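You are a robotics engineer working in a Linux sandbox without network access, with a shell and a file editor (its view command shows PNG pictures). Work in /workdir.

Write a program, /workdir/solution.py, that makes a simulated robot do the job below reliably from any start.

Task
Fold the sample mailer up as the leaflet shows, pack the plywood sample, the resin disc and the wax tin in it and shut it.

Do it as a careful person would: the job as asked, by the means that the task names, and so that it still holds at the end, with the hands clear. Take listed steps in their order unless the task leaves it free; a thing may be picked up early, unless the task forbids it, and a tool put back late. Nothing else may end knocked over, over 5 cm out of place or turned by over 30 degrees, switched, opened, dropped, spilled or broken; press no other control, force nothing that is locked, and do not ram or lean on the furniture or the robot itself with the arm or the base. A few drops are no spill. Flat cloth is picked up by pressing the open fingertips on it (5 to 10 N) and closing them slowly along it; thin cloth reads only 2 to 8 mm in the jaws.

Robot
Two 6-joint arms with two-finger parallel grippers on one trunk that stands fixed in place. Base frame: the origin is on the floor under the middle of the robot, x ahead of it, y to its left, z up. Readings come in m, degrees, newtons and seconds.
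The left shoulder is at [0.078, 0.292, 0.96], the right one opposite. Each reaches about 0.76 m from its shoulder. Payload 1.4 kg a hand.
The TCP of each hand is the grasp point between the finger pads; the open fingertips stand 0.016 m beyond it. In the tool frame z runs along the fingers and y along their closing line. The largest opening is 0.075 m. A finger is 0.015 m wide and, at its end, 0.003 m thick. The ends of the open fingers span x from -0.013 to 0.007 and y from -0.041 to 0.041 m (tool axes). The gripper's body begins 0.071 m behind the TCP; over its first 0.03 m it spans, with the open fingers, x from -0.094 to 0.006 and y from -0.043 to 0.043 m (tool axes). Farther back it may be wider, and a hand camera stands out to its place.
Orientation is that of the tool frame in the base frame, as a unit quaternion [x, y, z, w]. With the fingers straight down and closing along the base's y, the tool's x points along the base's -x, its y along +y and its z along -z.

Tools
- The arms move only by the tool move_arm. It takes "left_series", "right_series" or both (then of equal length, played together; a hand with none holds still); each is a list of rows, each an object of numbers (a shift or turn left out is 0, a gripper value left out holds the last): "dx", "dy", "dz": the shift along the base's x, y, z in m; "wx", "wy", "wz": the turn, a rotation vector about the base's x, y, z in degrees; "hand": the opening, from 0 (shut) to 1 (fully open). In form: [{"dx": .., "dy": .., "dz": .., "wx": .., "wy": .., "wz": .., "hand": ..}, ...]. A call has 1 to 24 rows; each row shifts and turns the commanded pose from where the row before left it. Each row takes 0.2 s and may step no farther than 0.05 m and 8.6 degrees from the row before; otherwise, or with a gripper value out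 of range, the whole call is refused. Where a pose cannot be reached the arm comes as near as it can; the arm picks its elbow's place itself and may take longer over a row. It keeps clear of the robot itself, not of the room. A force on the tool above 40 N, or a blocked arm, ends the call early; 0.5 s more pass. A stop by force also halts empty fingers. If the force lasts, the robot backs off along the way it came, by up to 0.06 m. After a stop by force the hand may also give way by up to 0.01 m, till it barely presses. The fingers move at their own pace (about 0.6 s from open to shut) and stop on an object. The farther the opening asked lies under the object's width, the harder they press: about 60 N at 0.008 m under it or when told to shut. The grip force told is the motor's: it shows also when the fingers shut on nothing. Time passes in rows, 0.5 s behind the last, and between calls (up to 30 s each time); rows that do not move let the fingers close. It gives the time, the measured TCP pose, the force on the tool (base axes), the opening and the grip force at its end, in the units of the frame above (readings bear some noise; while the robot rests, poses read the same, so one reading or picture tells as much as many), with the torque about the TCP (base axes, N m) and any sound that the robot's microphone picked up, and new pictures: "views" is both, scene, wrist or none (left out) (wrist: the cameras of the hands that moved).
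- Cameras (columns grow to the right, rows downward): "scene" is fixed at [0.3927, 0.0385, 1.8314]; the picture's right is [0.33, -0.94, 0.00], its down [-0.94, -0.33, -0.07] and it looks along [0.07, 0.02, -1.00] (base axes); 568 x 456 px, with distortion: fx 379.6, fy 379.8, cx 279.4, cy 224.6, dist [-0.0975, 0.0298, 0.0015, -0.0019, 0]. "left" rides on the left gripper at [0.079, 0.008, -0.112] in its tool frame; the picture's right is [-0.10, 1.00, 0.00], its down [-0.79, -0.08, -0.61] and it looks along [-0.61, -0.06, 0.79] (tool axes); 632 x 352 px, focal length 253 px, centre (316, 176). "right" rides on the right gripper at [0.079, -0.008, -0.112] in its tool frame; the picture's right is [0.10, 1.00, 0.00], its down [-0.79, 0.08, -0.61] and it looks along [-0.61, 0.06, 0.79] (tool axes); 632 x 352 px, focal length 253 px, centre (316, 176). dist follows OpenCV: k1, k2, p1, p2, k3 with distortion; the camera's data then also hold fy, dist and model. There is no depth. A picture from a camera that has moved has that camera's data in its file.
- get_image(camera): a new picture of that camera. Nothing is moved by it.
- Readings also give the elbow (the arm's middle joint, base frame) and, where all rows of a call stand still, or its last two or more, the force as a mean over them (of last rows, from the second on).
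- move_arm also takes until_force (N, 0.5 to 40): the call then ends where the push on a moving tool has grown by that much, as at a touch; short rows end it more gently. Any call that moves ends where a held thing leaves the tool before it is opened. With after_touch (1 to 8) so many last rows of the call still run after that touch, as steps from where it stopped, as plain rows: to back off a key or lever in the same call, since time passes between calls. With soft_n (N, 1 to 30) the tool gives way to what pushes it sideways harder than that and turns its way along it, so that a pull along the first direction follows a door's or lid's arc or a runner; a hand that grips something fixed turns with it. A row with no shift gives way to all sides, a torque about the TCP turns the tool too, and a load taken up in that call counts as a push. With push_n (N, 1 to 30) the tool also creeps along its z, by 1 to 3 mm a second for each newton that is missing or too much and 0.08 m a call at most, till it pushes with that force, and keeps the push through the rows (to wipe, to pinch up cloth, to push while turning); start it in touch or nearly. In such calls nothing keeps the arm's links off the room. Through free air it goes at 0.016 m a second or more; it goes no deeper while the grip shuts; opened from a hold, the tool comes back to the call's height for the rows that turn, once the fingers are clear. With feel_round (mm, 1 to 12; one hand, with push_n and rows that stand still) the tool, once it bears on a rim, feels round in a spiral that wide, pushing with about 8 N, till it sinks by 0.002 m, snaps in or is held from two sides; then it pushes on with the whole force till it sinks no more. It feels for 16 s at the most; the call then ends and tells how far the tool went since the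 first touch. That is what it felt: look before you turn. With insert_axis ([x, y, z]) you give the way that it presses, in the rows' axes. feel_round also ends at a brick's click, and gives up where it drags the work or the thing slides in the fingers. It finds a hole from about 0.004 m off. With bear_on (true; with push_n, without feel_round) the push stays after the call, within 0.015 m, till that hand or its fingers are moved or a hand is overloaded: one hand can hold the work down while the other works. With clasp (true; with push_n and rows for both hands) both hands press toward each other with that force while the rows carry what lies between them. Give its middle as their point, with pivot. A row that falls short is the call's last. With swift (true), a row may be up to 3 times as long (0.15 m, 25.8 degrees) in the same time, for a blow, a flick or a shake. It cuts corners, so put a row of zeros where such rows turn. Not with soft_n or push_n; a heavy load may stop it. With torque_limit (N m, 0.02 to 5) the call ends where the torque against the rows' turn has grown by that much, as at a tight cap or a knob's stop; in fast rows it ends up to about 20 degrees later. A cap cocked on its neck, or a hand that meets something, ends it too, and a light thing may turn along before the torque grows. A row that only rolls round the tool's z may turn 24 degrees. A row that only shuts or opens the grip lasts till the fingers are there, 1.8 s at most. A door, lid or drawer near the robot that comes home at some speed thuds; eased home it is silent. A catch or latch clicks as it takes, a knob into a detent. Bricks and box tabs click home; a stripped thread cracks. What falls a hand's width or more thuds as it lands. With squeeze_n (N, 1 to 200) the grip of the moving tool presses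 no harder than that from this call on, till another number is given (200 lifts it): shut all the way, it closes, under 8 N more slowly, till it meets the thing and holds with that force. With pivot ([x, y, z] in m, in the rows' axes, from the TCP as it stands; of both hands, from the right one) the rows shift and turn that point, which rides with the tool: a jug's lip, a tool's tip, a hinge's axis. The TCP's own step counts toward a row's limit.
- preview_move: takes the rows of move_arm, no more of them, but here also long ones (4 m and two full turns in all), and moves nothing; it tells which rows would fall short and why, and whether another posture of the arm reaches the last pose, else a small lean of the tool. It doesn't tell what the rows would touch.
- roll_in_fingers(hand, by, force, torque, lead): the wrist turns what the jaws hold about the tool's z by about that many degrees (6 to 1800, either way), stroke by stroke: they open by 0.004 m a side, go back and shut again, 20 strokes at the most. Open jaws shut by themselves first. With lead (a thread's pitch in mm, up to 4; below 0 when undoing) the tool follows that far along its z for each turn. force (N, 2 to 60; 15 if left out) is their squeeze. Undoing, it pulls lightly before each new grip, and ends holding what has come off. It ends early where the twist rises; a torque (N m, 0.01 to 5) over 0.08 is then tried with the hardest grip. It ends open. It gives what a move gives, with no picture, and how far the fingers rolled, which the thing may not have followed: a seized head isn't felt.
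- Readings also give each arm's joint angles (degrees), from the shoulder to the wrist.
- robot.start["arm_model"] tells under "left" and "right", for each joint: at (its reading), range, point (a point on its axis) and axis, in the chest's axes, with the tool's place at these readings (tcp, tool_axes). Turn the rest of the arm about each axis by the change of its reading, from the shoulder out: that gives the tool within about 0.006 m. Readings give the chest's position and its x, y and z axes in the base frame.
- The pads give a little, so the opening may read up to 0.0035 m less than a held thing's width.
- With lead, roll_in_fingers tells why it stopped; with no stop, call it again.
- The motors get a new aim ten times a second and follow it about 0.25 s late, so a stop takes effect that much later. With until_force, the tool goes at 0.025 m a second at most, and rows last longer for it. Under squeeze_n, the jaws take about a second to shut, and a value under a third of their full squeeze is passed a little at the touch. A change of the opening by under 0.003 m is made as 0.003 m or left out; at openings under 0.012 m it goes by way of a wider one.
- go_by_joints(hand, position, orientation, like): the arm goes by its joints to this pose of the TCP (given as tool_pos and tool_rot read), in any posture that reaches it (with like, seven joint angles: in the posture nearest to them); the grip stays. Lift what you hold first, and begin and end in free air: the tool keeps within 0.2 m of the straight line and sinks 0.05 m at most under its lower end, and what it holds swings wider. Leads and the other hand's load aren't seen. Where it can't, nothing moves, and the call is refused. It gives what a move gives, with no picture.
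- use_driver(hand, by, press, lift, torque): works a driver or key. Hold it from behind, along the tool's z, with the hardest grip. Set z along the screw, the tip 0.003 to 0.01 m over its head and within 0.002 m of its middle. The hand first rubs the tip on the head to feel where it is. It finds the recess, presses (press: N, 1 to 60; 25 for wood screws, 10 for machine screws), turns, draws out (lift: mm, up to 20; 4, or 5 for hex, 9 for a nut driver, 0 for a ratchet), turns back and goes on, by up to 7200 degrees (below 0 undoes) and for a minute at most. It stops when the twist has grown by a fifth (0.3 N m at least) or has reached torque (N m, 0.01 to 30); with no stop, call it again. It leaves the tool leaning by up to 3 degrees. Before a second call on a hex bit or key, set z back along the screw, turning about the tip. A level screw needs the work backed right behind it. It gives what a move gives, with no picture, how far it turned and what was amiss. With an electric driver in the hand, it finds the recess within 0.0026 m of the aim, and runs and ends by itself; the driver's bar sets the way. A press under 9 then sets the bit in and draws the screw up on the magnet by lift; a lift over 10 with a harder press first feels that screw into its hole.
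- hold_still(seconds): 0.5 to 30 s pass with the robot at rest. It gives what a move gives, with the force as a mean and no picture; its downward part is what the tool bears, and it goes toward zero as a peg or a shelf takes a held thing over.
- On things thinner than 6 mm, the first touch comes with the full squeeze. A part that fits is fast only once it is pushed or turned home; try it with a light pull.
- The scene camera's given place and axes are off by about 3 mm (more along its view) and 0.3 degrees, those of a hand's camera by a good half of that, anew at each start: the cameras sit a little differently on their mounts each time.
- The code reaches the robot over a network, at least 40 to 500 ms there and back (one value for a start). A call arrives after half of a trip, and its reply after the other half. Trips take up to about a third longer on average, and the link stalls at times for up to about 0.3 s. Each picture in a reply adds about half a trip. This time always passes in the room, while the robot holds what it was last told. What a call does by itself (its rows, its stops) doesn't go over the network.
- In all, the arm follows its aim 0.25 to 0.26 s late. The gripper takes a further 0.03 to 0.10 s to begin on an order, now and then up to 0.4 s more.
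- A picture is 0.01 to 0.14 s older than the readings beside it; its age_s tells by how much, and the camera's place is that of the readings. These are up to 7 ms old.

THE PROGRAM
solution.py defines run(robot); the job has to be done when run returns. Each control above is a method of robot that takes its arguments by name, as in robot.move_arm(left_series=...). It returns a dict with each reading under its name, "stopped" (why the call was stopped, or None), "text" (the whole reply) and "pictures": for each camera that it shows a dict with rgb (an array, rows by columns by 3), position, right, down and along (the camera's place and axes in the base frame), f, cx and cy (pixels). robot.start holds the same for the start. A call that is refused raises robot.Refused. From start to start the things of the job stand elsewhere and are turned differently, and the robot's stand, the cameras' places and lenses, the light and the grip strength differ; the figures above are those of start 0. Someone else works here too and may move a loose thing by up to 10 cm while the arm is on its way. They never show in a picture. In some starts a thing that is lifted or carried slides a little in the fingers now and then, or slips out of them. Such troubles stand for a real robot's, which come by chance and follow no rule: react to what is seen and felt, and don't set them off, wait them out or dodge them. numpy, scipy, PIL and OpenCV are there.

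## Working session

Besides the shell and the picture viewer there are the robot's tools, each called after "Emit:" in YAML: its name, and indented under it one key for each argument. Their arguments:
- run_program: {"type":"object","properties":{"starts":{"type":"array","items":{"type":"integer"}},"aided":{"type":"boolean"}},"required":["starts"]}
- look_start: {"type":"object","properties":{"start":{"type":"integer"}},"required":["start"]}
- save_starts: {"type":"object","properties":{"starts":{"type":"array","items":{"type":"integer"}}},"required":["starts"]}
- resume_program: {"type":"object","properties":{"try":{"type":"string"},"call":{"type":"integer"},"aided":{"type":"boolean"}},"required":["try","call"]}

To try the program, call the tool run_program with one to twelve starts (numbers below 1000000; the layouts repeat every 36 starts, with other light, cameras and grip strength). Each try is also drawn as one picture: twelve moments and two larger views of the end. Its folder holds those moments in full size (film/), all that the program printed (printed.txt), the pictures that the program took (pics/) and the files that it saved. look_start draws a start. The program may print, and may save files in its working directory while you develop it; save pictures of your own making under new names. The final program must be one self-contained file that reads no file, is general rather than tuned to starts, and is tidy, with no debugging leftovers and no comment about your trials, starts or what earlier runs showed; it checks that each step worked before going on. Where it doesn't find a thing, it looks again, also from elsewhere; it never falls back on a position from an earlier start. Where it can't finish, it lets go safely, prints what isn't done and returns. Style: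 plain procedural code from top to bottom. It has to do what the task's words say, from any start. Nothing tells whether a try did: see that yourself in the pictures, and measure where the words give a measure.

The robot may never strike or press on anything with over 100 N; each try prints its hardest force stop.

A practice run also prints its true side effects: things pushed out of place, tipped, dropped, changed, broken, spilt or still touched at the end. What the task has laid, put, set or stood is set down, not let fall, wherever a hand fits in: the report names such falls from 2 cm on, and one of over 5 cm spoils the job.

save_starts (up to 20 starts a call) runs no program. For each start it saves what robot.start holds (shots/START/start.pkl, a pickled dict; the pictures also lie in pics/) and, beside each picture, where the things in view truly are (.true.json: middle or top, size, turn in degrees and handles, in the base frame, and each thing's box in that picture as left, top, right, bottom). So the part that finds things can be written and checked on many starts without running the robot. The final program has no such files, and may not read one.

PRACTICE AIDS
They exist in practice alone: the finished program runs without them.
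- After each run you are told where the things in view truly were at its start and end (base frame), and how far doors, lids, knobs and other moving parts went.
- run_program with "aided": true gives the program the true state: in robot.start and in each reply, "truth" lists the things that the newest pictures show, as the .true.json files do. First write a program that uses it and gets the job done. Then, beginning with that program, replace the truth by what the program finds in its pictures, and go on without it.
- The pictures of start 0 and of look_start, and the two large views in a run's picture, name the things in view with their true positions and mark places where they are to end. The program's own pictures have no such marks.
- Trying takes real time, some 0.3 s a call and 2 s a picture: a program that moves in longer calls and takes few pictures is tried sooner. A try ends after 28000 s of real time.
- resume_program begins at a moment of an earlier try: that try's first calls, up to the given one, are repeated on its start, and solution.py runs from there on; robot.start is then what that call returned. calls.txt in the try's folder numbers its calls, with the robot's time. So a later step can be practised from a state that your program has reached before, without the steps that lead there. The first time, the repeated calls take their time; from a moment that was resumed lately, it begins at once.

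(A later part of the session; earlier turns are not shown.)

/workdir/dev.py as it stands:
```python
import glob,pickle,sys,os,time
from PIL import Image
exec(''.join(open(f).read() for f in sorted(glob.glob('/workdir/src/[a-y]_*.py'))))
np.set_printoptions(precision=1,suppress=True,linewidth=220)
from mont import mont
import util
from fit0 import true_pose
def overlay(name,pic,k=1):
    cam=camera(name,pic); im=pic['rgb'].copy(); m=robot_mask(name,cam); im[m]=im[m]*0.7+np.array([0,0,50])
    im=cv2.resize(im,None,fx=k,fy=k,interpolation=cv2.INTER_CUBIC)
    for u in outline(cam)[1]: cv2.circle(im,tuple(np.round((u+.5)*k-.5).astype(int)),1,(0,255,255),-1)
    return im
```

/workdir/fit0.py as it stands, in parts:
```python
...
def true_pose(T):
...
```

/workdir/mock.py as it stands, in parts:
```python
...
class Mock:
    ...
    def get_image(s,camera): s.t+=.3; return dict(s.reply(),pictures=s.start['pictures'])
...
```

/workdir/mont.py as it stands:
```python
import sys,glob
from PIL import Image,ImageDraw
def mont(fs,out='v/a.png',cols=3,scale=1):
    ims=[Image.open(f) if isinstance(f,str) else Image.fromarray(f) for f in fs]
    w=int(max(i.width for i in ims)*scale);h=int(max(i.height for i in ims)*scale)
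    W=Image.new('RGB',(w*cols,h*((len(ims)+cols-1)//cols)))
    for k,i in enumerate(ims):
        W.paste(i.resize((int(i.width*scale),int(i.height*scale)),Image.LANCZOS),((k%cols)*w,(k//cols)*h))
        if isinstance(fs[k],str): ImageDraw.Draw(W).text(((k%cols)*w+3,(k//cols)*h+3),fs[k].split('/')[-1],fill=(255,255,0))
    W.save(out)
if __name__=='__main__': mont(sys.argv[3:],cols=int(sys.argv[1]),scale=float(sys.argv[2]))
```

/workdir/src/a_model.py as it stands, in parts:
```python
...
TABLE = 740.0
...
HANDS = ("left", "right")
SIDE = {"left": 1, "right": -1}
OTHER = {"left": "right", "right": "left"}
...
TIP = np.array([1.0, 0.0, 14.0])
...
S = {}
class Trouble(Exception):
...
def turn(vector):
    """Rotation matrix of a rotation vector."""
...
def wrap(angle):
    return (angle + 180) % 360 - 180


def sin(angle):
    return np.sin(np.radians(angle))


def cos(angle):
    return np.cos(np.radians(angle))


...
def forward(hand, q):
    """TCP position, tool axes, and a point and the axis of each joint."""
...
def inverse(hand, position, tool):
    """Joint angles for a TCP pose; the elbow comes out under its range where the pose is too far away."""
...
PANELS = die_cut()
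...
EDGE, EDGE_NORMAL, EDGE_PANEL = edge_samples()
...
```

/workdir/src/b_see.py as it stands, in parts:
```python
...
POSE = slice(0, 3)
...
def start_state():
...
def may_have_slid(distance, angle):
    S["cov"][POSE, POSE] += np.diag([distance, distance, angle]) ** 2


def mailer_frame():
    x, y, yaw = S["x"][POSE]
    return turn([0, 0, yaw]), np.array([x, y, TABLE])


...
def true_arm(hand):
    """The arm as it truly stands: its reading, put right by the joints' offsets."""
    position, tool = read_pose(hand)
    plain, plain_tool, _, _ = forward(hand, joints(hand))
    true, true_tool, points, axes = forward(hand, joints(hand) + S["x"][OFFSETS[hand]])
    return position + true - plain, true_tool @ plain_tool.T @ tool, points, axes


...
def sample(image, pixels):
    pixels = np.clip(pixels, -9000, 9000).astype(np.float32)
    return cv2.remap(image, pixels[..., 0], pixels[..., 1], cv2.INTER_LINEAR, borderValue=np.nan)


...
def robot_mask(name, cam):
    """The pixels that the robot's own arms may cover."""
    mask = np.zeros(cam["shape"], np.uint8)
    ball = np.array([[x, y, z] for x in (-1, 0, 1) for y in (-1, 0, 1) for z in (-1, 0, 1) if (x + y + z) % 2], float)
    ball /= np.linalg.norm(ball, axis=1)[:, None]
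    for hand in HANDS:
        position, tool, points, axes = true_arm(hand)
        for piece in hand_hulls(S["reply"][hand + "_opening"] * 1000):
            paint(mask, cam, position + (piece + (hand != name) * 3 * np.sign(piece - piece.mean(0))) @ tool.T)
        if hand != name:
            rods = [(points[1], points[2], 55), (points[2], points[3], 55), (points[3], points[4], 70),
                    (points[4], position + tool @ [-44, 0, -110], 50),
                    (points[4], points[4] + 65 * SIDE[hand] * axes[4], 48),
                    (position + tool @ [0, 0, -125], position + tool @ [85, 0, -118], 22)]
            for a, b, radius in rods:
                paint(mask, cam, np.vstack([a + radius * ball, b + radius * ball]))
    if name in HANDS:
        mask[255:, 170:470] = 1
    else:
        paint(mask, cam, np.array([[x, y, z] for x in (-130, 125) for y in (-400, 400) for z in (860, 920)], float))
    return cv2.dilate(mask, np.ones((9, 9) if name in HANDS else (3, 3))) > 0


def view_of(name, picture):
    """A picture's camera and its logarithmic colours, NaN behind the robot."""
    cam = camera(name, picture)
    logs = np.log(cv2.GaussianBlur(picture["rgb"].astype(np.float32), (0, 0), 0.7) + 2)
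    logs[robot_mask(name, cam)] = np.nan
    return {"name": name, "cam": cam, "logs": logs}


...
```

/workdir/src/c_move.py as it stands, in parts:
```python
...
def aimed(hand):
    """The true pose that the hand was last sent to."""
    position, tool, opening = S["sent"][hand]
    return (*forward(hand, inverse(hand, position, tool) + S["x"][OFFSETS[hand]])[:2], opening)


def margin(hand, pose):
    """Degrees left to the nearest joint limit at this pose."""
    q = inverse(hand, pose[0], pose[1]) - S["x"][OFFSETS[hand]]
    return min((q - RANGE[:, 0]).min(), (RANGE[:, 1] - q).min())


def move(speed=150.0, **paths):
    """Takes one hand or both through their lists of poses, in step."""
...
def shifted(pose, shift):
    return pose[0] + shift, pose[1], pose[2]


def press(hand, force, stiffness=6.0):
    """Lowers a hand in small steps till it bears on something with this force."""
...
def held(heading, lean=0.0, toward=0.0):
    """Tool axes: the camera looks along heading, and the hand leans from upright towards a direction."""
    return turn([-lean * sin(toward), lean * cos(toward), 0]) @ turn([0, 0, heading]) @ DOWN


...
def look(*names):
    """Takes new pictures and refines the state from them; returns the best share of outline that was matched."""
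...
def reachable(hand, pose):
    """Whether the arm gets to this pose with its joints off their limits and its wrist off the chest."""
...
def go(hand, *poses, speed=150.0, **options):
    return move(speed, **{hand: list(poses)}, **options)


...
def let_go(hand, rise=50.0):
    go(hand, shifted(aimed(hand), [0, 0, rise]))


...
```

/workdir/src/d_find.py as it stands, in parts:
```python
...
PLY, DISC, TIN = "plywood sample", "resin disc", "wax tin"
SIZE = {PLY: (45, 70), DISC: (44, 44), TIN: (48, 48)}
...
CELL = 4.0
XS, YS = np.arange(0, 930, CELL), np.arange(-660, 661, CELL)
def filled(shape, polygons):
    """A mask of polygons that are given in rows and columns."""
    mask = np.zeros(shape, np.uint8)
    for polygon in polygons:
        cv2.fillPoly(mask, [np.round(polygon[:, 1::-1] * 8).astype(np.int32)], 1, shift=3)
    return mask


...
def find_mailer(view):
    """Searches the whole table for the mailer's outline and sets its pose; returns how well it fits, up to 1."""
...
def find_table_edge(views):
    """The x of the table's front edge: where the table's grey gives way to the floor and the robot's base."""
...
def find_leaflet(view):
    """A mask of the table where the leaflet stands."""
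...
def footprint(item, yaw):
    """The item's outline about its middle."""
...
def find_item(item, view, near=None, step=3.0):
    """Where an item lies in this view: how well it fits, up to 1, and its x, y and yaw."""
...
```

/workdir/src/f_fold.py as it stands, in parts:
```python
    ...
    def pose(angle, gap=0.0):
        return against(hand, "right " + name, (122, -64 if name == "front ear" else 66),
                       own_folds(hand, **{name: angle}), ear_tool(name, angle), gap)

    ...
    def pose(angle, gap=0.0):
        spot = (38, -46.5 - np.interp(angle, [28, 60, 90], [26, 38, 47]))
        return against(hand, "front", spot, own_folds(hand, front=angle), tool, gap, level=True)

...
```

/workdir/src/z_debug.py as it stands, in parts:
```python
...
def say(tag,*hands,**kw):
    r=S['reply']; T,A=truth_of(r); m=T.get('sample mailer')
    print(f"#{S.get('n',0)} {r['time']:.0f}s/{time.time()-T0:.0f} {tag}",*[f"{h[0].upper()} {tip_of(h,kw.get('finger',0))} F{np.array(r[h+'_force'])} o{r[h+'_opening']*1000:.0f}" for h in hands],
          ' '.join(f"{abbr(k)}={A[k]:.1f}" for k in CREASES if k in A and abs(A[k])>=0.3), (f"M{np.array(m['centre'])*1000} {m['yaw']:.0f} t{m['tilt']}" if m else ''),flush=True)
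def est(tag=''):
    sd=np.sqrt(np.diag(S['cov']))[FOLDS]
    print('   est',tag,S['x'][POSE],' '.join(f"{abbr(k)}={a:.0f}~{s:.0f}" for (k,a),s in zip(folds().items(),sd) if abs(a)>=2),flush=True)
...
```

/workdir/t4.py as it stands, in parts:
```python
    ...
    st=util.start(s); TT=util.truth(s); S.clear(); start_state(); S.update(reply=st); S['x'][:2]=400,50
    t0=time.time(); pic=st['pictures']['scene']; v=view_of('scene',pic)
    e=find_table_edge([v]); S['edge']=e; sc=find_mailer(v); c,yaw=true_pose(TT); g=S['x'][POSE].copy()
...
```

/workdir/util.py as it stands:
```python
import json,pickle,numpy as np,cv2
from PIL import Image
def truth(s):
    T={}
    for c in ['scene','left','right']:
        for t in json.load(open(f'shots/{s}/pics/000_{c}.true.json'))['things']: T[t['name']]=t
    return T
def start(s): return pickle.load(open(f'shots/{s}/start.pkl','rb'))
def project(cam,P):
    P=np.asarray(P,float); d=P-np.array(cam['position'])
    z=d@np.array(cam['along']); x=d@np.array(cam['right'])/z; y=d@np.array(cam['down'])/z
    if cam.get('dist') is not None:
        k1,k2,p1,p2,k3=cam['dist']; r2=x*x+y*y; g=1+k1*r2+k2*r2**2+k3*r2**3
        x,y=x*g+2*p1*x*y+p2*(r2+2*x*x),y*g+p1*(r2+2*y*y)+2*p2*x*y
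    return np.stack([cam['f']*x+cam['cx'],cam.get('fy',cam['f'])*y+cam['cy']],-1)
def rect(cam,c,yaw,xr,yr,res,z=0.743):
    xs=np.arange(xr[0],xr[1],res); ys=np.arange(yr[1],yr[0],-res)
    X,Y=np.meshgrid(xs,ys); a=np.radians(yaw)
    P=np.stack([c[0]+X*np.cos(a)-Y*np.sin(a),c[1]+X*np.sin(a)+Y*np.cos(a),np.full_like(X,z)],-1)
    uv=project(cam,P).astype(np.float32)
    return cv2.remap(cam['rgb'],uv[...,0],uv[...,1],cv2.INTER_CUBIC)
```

View /workdir/v/a.png

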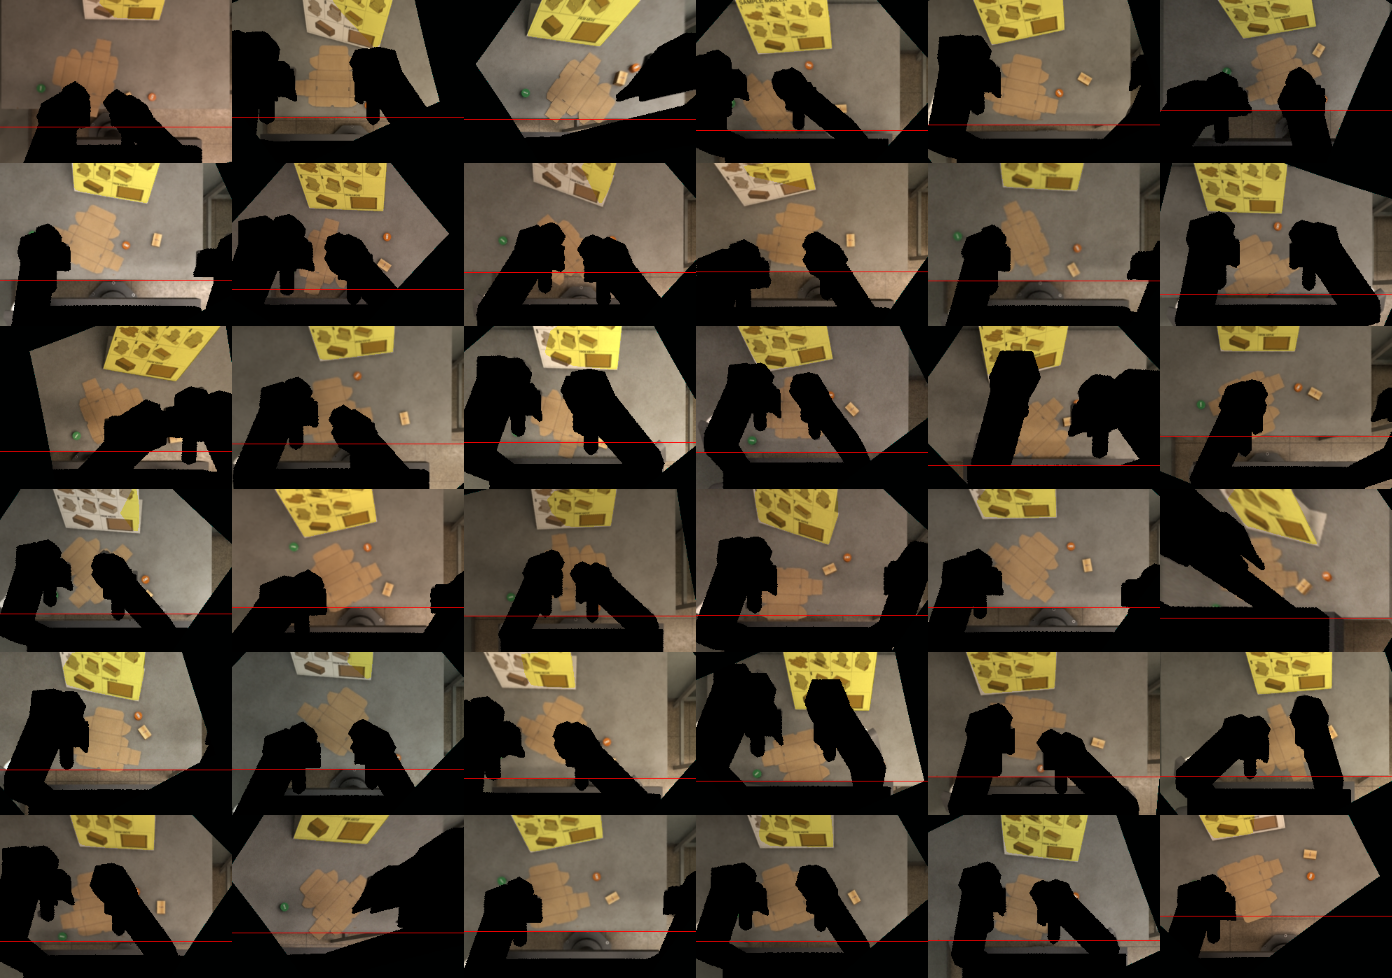

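```bash
cd /workdir
cat > src/e_arrange.py <<'E'


# ---------------------------------------------------------------- arranging the table

HAND_FOR = {PLY: "right", DISC: "right", TIN: "left"}
PACKING_LEAN = {PLY: 30, DISC: 0, TIN: 0}
GRASP_HEIGHT = 7.0
MIDDLE = 45j
FRICTION_RADIUS = 135.0


def pose_at(place, height, tool, opening=0.0):
    """The pose with the fingertips at this height over a place of the table."""
    return np.array([*place[:2], TABLE + height]) - tool @ TIP, tool, opening


def bearing_of(hand, place):
    return np.degrees(np.arctan2(place[1] - 300 * SIDE[hand], place[0] - 60))


def aside(hand, x=300, y=390):
    return pose_at((x, y * SIDE[hand]), 200, held(-75 * SIDE[hand], 8, 180), 75)


def way_to(hand, pose, height):
    """Up to a height, across with the wrist turning the way it can, and down to the pose."""
    start, end = (shifted(p, [0, 0, max(0, TABLE + height - (p[0] + p[1] @ TIP)[2])]) for p in (aimed(hand), pose))
    tool = forward(hand, (inverse(hand, *start[:2]) + inverse(hand, *end[:2])) / 2)[1]
    return [start, ((start[0] + end[0]) / 2, tool, start[2]), end, pose]


def travel(hand, pose, height=70, speed=200):
    return go(hand, *way_to(hand, pose, height), speed=speed)


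def shoot(name):
    return view_of(name, S["robot"].get_image(camera=name)["pictures"][name])


def sweep_views():
    """Views of the whole table by all cameras, with the hands out of the way, and again from other places."""
    for x, y in ((300, 390), (260, 520), (450, 330), (250, 230)):
        move(250, **{hand: way_to(hand, aside(hand, x, y), 200) for hand in HANDS})
        yield [shoot(name) for name in ("scene", *HANDS)]


def search_mailer():
    for views in sweep_views():
        before = S["x"].copy(), S["cov"].copy()
        if find_mailer(views[0]) > 0.3 and look("scene") > 0.6:
            return views
        S["x"], S["cov"] = before
    raise Trouble("the mailer is not to be seen")


def search_items(items):
    missing = list(items)
    for views in sweep_views():
        for item in list(missing):
            score, place = max((find_item(item, view) for view in views), key=lambda found: found[0])
            if score > 0.45:
                S["items"][item] = place
                missing.remove(item)
        if not missing:
            return
    raise Trouble(f"the {missing[0]} is not to be seen")


def survey():
    """Finds the mailer, the table's edge, the leaflet and the samples, and learns how the wrists truly stand."""
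    views = search_mailer()
    S["leaflet"] = find_leaflet(views[0])
    middle = mailer_frame()[1] + mailer_frame()[0] @ [0, MIDDLE.imag, 0]
    for height, out, turned in ((130, 170, 0), (70, 160, 35)):
        paths = {}
        for hand in HANDS:
            place = np.array([np.clip(middle[0] - 110 + 2 * turned, 260, 430), np.clip(middle[1], -60, 110) + out * SIDE[hand]])
            heading = np.degrees(np.arctan2(*(middle[:2] - place)[::-1]))
            paths[hand] = [pose_at(place, height, held(np.clip(heading, -85, 85), 8, 180), 75)]
        move(250, **paths)
        look(*HANDS)
    S["edge"] = find_table_edge(next(sweep_views()))
    search_items(SIZE)


def free_room(without=None):
    """For each cell of the table, the distance to the leaflet or the nearest sample."""
    taken = S["leaflet"] | filled(S["leaflet"].shape, [(footprint(item, yaw) + [x - XS[0], y - YS[0]]) / CELL
                                                       for item, (x, y, yaw) in S["items"].items() if item != without])
    return cv2.distanceTransform(1 - taken, cv2.DIST_L2, 5) * CELL


def room_at(room, places):
    """The free room at places that are given as complex numbers."""
    return room[np.clip(np.round((places.real - XS[0]) / CELL).astype(int), 0, len(XS) - 1),
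                np.clip(np.round((places.imag - YS[0]) / CELL).astype(int), 0, len(YS) - 1)]


def grasp_for(item, place, leans):
    """The heading and lean with which the hand can take or put the item at this place, or None."""
    hand, room = HAND_FOR[item], free_room(item)
    bearing = bearing_of(hand, place)
    if item == PLY:
        headings = sorted((place[2] + 90, place[2] - 90), key=lambda heading: abs(wrap(heading - bearing)))
    else:
        headings = [bearing - SIDE[hand] * angle for angle in (60, 30, 0, 90, -30, -60)]
    for least in (14, 4):
        for lean in leans:
            for heading in headings:
                tool = held(heading, lean, heading + 180)
                fingers = complex(*place[:2]) + np.array([37j, -37j]) * np.exp(1j * np.radians(heading))
                if room_at(room, fingers).min() > least and all(
                        reachable(hand, pose_at(place, height, tool)) for height in (0, 65)):
                    return heading, lean
    return None


def draw_near(item):
    """Hooks the fingers behind an item that lies too far away, and draws it towards the shoulder."""
    hand, place = HAND_FOR[item], S["items"][item]
    bearing = bearing_of(hand, place)
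    tool, outward = held(bearing, 48, bearing + 180), np.array([cos(bearing), sin(bearing), 0])
    if margin(hand, pose_at(place + 62 * outward, 6, tool)) < 0:
        raise Trouble(f"the {item} lies out of reach")
    travel(hand, pose_at(place + 62 * outward, 7, tool, 30), 50)
    go(hand, pose_at(place - 90 * outward, 7, tool, 30), speed=80)
    go(hand, pose_at(place - 75 * outward, 70, tool, 30))
    S["items"][item] = place - 125 * outward


def holds(item):
    return -6 < S["reply"][HAND_FOR[item] + "_opening"] * 1000 - SIZE[item][0] < 4


def pick(item, leans):
    """Takes an item off the table; returns the lean of the grasp, or None where no grasp of these leans reaches it."""
    hand, opening = HAND_FOR[item], SIZE[item][0] + 26
    for _ in range(6):
        grasp = grasp_for(item, S["items"][item], leans)
        if grasp is None:
            return None
        tool = held(grasp[0], grasp[1], grasp[0] + 180)
        travel(hand, pose_at(S["items"][item], 60, tool, opening), S.get("clear", 70))
        score, place = find_item(item, shoot(hand), S["items"][item], 1.5)
        say(f'see {item} {score:.2f} {place} was {S["items"][item]} grasp {grasp}')
        if score < 0.4:
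            search_items([item])
            continue
        moved, S["items"][item] = place - S["items"][item], place
        twist = wrap(2 * moved[2]) / 2
        if np.hypot(*moved[:2]) > 22 or abs(twist) > 15:
            continue
        tool = turn([0, 0, twist]) @ tool
        if go(hand, pose_at(place, 32, tool, opening), pose_at(place, GRASP_HEIGHT, tool, opening), speed=90):
            go(hand, pose_at(place, GRASP_HEIGHT, tool), squeeze_n=25)
            go(hand, pose_at(place, 36, tool), speed=90)
            say(f'lifted {item}', hand)
            if holds(item):
                return grasp[1]
        go(hand, pose_at(place, GRASP_HEIGHT + 4, tool, opening), pose_at(place, 60, tool, opening), squeeze_n=200)
    raise Trouble(f"the {item} cannot be picked up")


def release(item, play):
    """Lowers the item till it stands, and opens the fingers by so much."""
    hand = HAND_FOR[item]
    press(hand, 6, 3)
    go(hand, (*aimed(hand)[:2], SIZE[item][0] + play), squeeze_n=200)


def park(item):
    """Puts an item aside, clear of the folding, and turned so that it is easy to pack."""
    hand = HAND_FOR[item]
    for _ in range(5):
        lean = pick(item, (PACKING_LEAN[item], 15, 0, 30, 40))
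        if lean is None:
            draw_near(item)
            continue
        room, first = free_room(item), max(S["edge"] + 70, 300)
        r, origin = mailer_frame()
        blank = (EDGE @ r.T + origin)[:, :2]
        for place in [(x, y * SIDE[hand], 90) for y in (410, 470) for x in np.arange(first, 540, 20)]:
            grasp = grasp_for(item, place, [lean])
            if (room_at(room, np.array(complex(*place[:2]))) > 80 and np.linalg.norm(blank - place[:2], axis=1).min() > 55
                    and grasp and grasp_for(item, place, [PACKING_LEAN[item]])):
                break
        else:
            place, grasp = S["items"][item], None
        tool = held(grasp[0], lean, grasp[0] + 180) if grasp else aimed(hand)[1]
        travel(hand, pose_at(place, GRASP_HEIGHT + 5, tool), 36, 150)
        if holds(item):
            release(item, 20)
            let_go(hand, 55)
            S["items"][item] = np.array(place, float)
            say(f'parked {item} {place}', hand)
            return
        go(hand, (*aimed(hand)[:2], 75), squeeze_n=200)
        search_items([item])
    raise Trouble(f"the {item} cannot be put aside")


def edge_pushes():
    """All pushes on the flat blank's rim, as complex numbers counted from its middle.

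    Returns the rim, and for each push the finger's place, the outward direction there, the blank's shift and turn
    for each mm of the finger's way, and the length of that way."""
    room = cv2.distanceTransform(1 - filled((600, 600), [panel[3] + 300 for panel in PANELS.values()]), cv2.DIST_L2, 5)
    free = room[tuple(np.round(EDGE + 18 * EDGE_NORMAL + 300).astype(int).T[:2])] > 16
    points, outward = EDGE @ [1, 1j, 0] - MIDDLE, EDGE_NORMAL @ [1, 1j, 0]
    straight = (np.roll(outward, 2) / np.roll(outward, -2)).real > 0.85
    chosen, slant, length = (grid.ravel() for grid in np.meshgrid(
        np.flatnonzero(free & straight)[::4], (-16, 0, 16), (12, 25, 42, 65, 95, 130, 175, 230)))
    force = -outward[chosen] * np.exp(1j * np.radians(slant))
    spin = (points[chosen].conj() * force).imag / FRICTION_RADIUS ** 2 + 1e-9
    speed = abs(force + 1j * spin * points[chosen])
    return points[free][::6], points[chosen] + 4 * outward[chosen], outward[chosen], force / speed, spin / speed, length


RIM, PUSH_AT, PUSH_OUT, PUSH_SHIFT, PUSH_SPIN, PUSH_LENGTH = edge_pushes()


def pushed(middle, facing, shares):
    """The blank's middle and facing after these shares of each push, and the finger's place."""
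    spin = np.exp(1j * PUSH_SPIN * PUSH_LENGTH * np.array(shares)[:, None])
    middles = middle + facing * PUSH_SHIFT * (spin - 1) / (1j * PUSH_SPIN)
    return middles, facing * spin, middles + facing * spin * PUSH_AT


def rate_pushes(middle, facing, goal, room):
    """The blank's middle and facing after each push, and how far it then is from the goal; infinite if unsafe."""
    middles, facings, fingers = pushed(middle, facing, (0, 0.25, 0.5, 0.75, 1))
    fingers[0] += 12 * facing * PUSH_OUT
    gaps = room_at(room, middles[..., None] + facings[..., None] * RIM).min(2)
    arm = fingers - 60 - 300j * np.sign(fingers[2].imag)
    outward = (np.diff(fingers, axis=0) / arm[1:]).real * abs(arm[1:]) / abs(np.diff(fingers, axis=0))
    safe = ((gaps.min(0) >= min(14, gaps[0, 0])) & (middles.real.min(0) > S["edge"] + 75)
            & (fingers.real.min(0) > max(S["edge"] + 16, 235)) & (room_at(room, fingers).min(0) > 45)
            & (abs(arm[1:]) < 530 - 100 * outward).all(0) & (abs(arm) < 640).all(0))
    away = np.hypot(abs((middles[-1] - goal).real + 0.6j * (middles[-1] - goal).imag), 220 * np.angle(facings[-1] * 1j))
    return middles[-1], facings[-1], np.where(safe, away, np.inf)


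def push_tool(hand, track):
    """An attitude in which the fingertips trail the wrist all along this track, so that they cannot dig in."""
    way = (track[-1] - track[0]) / abs(track[-1] - track[0])
    arm = track.mean() - 60 - 300j * SIDE[hand]
    runs = np.gradient(track) / abs(np.gradient(track))
    for back in (0, 14, 28, 40):
        lean = 24 * way - back * arm / abs(arm)
        for heading in sorted(-SIDE[hand] * np.array([25, 70, 115]), key=lambda a: abs(wrap(a - np.angle(way, deg=True)))):
            tool = held(heading, min(abs(lean), 48), np.angle(lean, deg=True))
            trail = ((tool @ [-44, 0, -180]) @ [1, 1j, 0] / runs).real
            if trail.min() > 35 and all(reachable(hand, pose_at((z.real, z.imag), height, tool))
                                        for z in track[[0, len(track) // 2, -1]] for height in (0, 60)):
                return tool
    return None


def plan_push(goal):
    """The push that, with the best one after it, takes the blank nearest to its goal."""
    r, origin = mailer_frame()
    facing, room = complex(*r[:2, 0]), free_room()
    middle = complex(*origin[:2]) + facing * MIDDLE
    middles, facings, first = rate_pushes(middle, facing, goal, room)
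    order = np.argsort(first)[:np.isfinite(first).sum()]
    order = np.r_[order[:50], order[50:650:6]]
    costs = [0.25 * first[k] + min(first[k], rate_pushes(middles[k], facings[k], goal, room)[2].min() + 5) for k in order]
    for k in order[np.argsort(costs)]:
        middles, facings, fingers = pushed(middle, facing, np.linspace(0, 1, int(PUSH_LENGTH[k] / 45) + 2))
        track = np.r_[fingers[0, k] + 12 * facing * PUSH_OUT[k], fingers[:, k]]
        hand = "left" if track.mean().imag > 0 else "right"
        tool = push_tool(hand, track)
        if tool is not None:
            end = middles[-1, k] - facings[-1, k] * MIDDLE
            return hand, tool, np.c_[track.real, track.imag], (end.real, end.imag, np.angle(facings[-1, k], deg=True))
    raise Trouble("the hands cannot get at the blank")


def slide_blank():
    """Pushes the flat blank round by its rim till it lies before the robot with the lid away."""
    goal = np.array([max(325, S["edge"] + 96), 0, -90])
    for _ in range(24):
        off = S["x"][POSE] - goal
        if abs(off[0]) < 9 and abs(off[1]) < 20 and abs(wrap(off[2])) < 3:
            S["x"][2] = wrap(S["x"][2])
            return
        hand, tool, track, end = plan_push(complex(*goal[:2]) - 1j * MIDDLE)
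        paths = {hand: way_to(hand, pose_at(track[0], 7, tool), 60)}
        if abs(aimed(OTHER[hand])[0][1]) < 380:
            go(OTHER[hand], aside(OTHER[hand]), speed=250)
        move(200, **paths)
        press(hand, 7, 3)
        level, lead = (aimed(hand)[0] + tool @ TIP)[2] - TABLE, np.zeros(2)
        say(f'touch level {level:.1f} track {track[0]} {track[-1]}', hand)
        for place in track[2:]:
            if not go(hand, pose_at(place + lead, level, tool), speed=110):
                break
            miss = pose_at(place, level, tool)[0] - true_arm(hand)[0]
            lead = np.clip(lead + 0.8 * miss[:2], -15, 15)
            level += np.clip((S["reply"][hand + "_force"][2] - 7) / 4, -1.5, 3)
            say(f'  miss {miss} level {level:.1f}', hand)
        go(hand, shifted((*true_arm(hand)[:2], 0.0), [0, 0, 60]))
        S["x"][POSE] = end
        may_have_slid(12, 6)
        if not look("scene"):
            search_mailer()
        look(hand)
        say(f'planned {np.array(end)}'); est()
    raise Trouble("the blank will not go to its place")
E
cat > t5.py <<'E'
# offline: parking feasibility and push planning on all layouts
exec(open('dev.py').read())
import warnings; warnings.simplefilter('ignore')
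rng=np.random.default_rng(0)
for s in map(int,sys.argv[1:]) if sys.argv[1:] else range(36):
    st=util.start(s); TT=util.truth(s); S.clear(); start_state(); S.update(reply=st); t0=time.time()
    v=view_of('scene',st['pictures']['scene']); S['edge']={0:300,16:205}.get(s) or find_table_edge([v]); S['leaflet']=find_leaflet(v)
    c,yaw=true_pose(TT); S['x'][POSE]=[*c*1000,yaw]
    S['items']={n:np.array([*np.array(TT[n]['centre'][:2])*1000,TT[n]['yaw']]) for n in SIZE}
    txt=f"{s} edge {S['edge']:.0f} "
    for n,x in zip(SIZE,(0,110,0)):
        g=grasp_for(n,S['items'][n],(PACKING_LEAN[n],15,0,30,40)); txt+=f"{n[:3]} {g and (round(g[0]),g[1])} "
    for n,x in zip(SIZE,(0,110,0)):
        if abs(S['items'][n][1])<350: S['items'][n]=np.array([max(S['edge']+70,300)+x,410*SIDE[HAND_FOR[n]],90])
    goal=np.array([max(325,S['edge']+96),0,-90]); seq=''
    for k in range(24):
        off=S['x'][POSE]-goal
        if abs(off[0])<9 and abs(off[1])<20 and abs(wrap(off[2]))<3: break
        try: hand,tool,track,end=plan_push(complex(*goal[:2])-1j*MIDDLE)
        except Trouble: seq+=' STUCK'; break
        d=np.array(end)-S['x'][POSE]; d[2]=wrap(d[2]); L=np.linalg.norm(np.diff(track,axis=0),axis=1).sum()
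        seq+=f" {hand[0]}{L:.0f}"
        S['x'][POSE]=np.array(end)+rng.normal(size=3)*[2+L*.04,2+L*.04,.7+L*.015]
    print(txt,'yaw',round(yaw),'n',k,seq,S['x'][POSE]-goal,f'{time.time()-t0:.0f}s',flush=True)
E
python3 t5.py
```

```text
0 edge 300 ply (26, 30) res (77, 0) wax (-42, 0)  yaw -11 n 4  l142 l107 r242 r24 [ 1.2  2.4 -0. ] 2s
1 edge 262 ply (15, 30) res (95, 0) wax (-52, 0)  yaw -91 n 3  l107 l77 r54 [0.1 7.  0.7] 1s
2 edge 250 ply (-16, 30) res (60, 0) wax (-57, 0)  yaw 145 n 4  l243 r187 l242 r107 [ -5.3 -14.1  -0.9] 2s
3 edge 184 ply (93, 30) res (63, 30) wax (-31, 0)  yaw -143 n 4  l142 l243 l54 r37 [ 3.8 -3.3  0.1] 2s
4 edge 218 ply (60, 30) res (93, 0) wax (-34, 0)  yaw -102 n 3  l142 l37 l24 [0.7 1.4 0.8] 2s
5 edge 300 ply (-31, 30) res (65, 0) wax (-63, 0)  yaw -69 n 2  r107 r37 [-2.6 -3.2 -0.9] 1s
6 edge 262 ply (-12, 30) res (92, 0) wax (-40, 0)  yaw -115 n 3  l187 l54 r37 [3.5 7.3 0.6] 2s
7 edge 210 ply (57, 30) res (70, 0) wax (-55, 0)  yaw 164 n 3  l244 l242 l77 [-6.5 -5.5  2.8] 2s
8 edge 304 ply (30, 30) res (75, 0) wax (-43, 0)  yaw 40 n 7  r143 l243 l107 l107 r187 r54 l37 [-5.3 -0.6 -1.1] 4s
9 edge 310 ply (2, 30) res (97, 0) wax (-39, 0)  yaw -99 n 2  l107 l37 [-2.1 -8.2  0. ] 1s
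10 edge 256 ply (30, 30) res (76, 0) wax (-38, 0)  yaw 24 n 2  l243 l244 STUCK [-65.1 125.9  24.3] 1s
11 edge 180 ply (10, 30) res (60, 30) wax (-52, 0)  yaw -65 n 1  l188 [  1.3 -15.1  -1.9] 1s
12 edge 212 ply (-81, 30) res (74, 0) wax (-77, 0)  yaw -158 n 3  l242 l108 l37 [1.8 5.2 1.8] 2s
13 edge 258 ply (12, 30) res (53, 40) wax (-61, 0)  yaw -78 n 4  l77 l77 l37 r37 [-4.3 -0.2  0.6] 2s
14 edge 266 ply (72, 30) res (91, 0) wax (-47, 0)  yaw -15 n 4  l142 r242 l107 r37 [-3.1 -4.1 -2.3] 2s
15 edge 208 ply (45, 30) res (113, 0) wax (-50, 0)  yaw -89 n 2  l107 l37 [-4.1  6.1 -1.3] 1s
16 edge 205 ply (100, 30) res (74, 0) wax (-54, 0)  yaw 134 n 6  r143 l242 l244 l188 r77 l37 [-1.6 -0.   1.4] 4s
17 edge 302 ply (61, 30) res (18, 15) wax (-44, 0)  yaw 113 n 4  l243 r243 l108 l242 [ 1.9 -7.4  1.8] 1s
18 edge 218 ply (-43, 30) res (81, 0) wax (-50, 0)  yaw -45 n 2  r242 l77 [-5.7  5.3  2.8] 2s
19 edge 254 ply (-20, 30) res (79, 30) wax (-30, 15)  yaw -62 n 2  r107 l54 [ -3.1 -17.7  -1.9] 1s
20 edge 206 ply (-4, 15) res (107, 0) wax (-41, 0)  yaw -173 n 3  l188 l242 l54 [  5.9 -14.2   1.7] 2s
21 edge 208 ply (-246, 30) res (71, 0) wax (-24, 0)  yaw 88 n 7  l243 r244 l244 l142 r187 r37 l24 [ 1.6 -4.5 -0.6] 3s
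22 edge 254 ply (10, 30) res (75, 30) wax (-44, 0)  yaw -130 n 2  l244 l54 [-3.3 -7.7  0.3] 1s
23 edge 194 ply (-42, 30) res (60, 0) wax (-55, 0)  yaw -86 n 3  l142 l77 r37 [ -5.2 -15.2  -2. ] 1s
24 edge 258 ply (36, 30) res (78, 15) wax (-40, 0)  yaw -101 n 2  l107 r24 [3.1 3.1 1.1] 1s
25 edge 260 ply (-68, 30) res (64, 0) wax (-50, 0)  yaw -124 n 3  l244 r77 l37 [ 2.6 -2.3  0.8] 1s
26 edge 210 ply (-264, 30) res (83, 0) wax (-32, 0)  yaw -117 n 2  l188 l77 [ 1.9 10.4  1.2] 1s
27 edge 194 ply (87, 30) res (37, 0) wax (-58, 0)  yaw 104 n 9  l244 l242 l24 l242 l244 r142 l54 r37 l37 [-3.2 -6.6 -0.9] 3s
28 edge 218 ply (72, 30) res (118, 0) wax (-36, 0)  yaw 81 n 5  r243 l243 l243 r242 r54 [2.3 6.5 2. ] 4s
29 edge 222 ply (31, 30) res (63, 0) wax (-60, 0)  yaw 20 n 3  r243 l187 l187 [ 6.3 -8.9 -2.5] 2s
30 edge 208 ply (-1, 30) res (83, 0) wax (-60, 0)  yaw -79 n 2  l142 r77 [ 5.  10.3 -1.1] 2s
31 edge 258 ply (-30, 30) res (81, 0) wax (-48, 0)  yaw -43 n 3  r187 l77 l24 [ 0.6 -4.8  1.1] 2s
32 edge 264 ply (-61, 30) res (82, 30) wax (-74, 0)  yaw -78 n 2  l142 l77 [-5.   6.6  1.5] 2s
33 edge 210 ply (30, 30) res (85, 0) wax (-40, 0)  yaw -70 n 2  l143 l107 [0.8 0.1 1.6] 2s
34 edge 214 ply (88, 30) res (77, 0) wax (-40, 0)  yaw -105 n 2  l143 l54 [ -0.3 -17.2  -2.4] 2s
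35 edge 354 ply None res (72, 15) wax (-41, 0)  yaw 110 n 7  l242 l244 r107 l143 l187 r77 r54 [-5.6 18.9 -2.1] 3s
```

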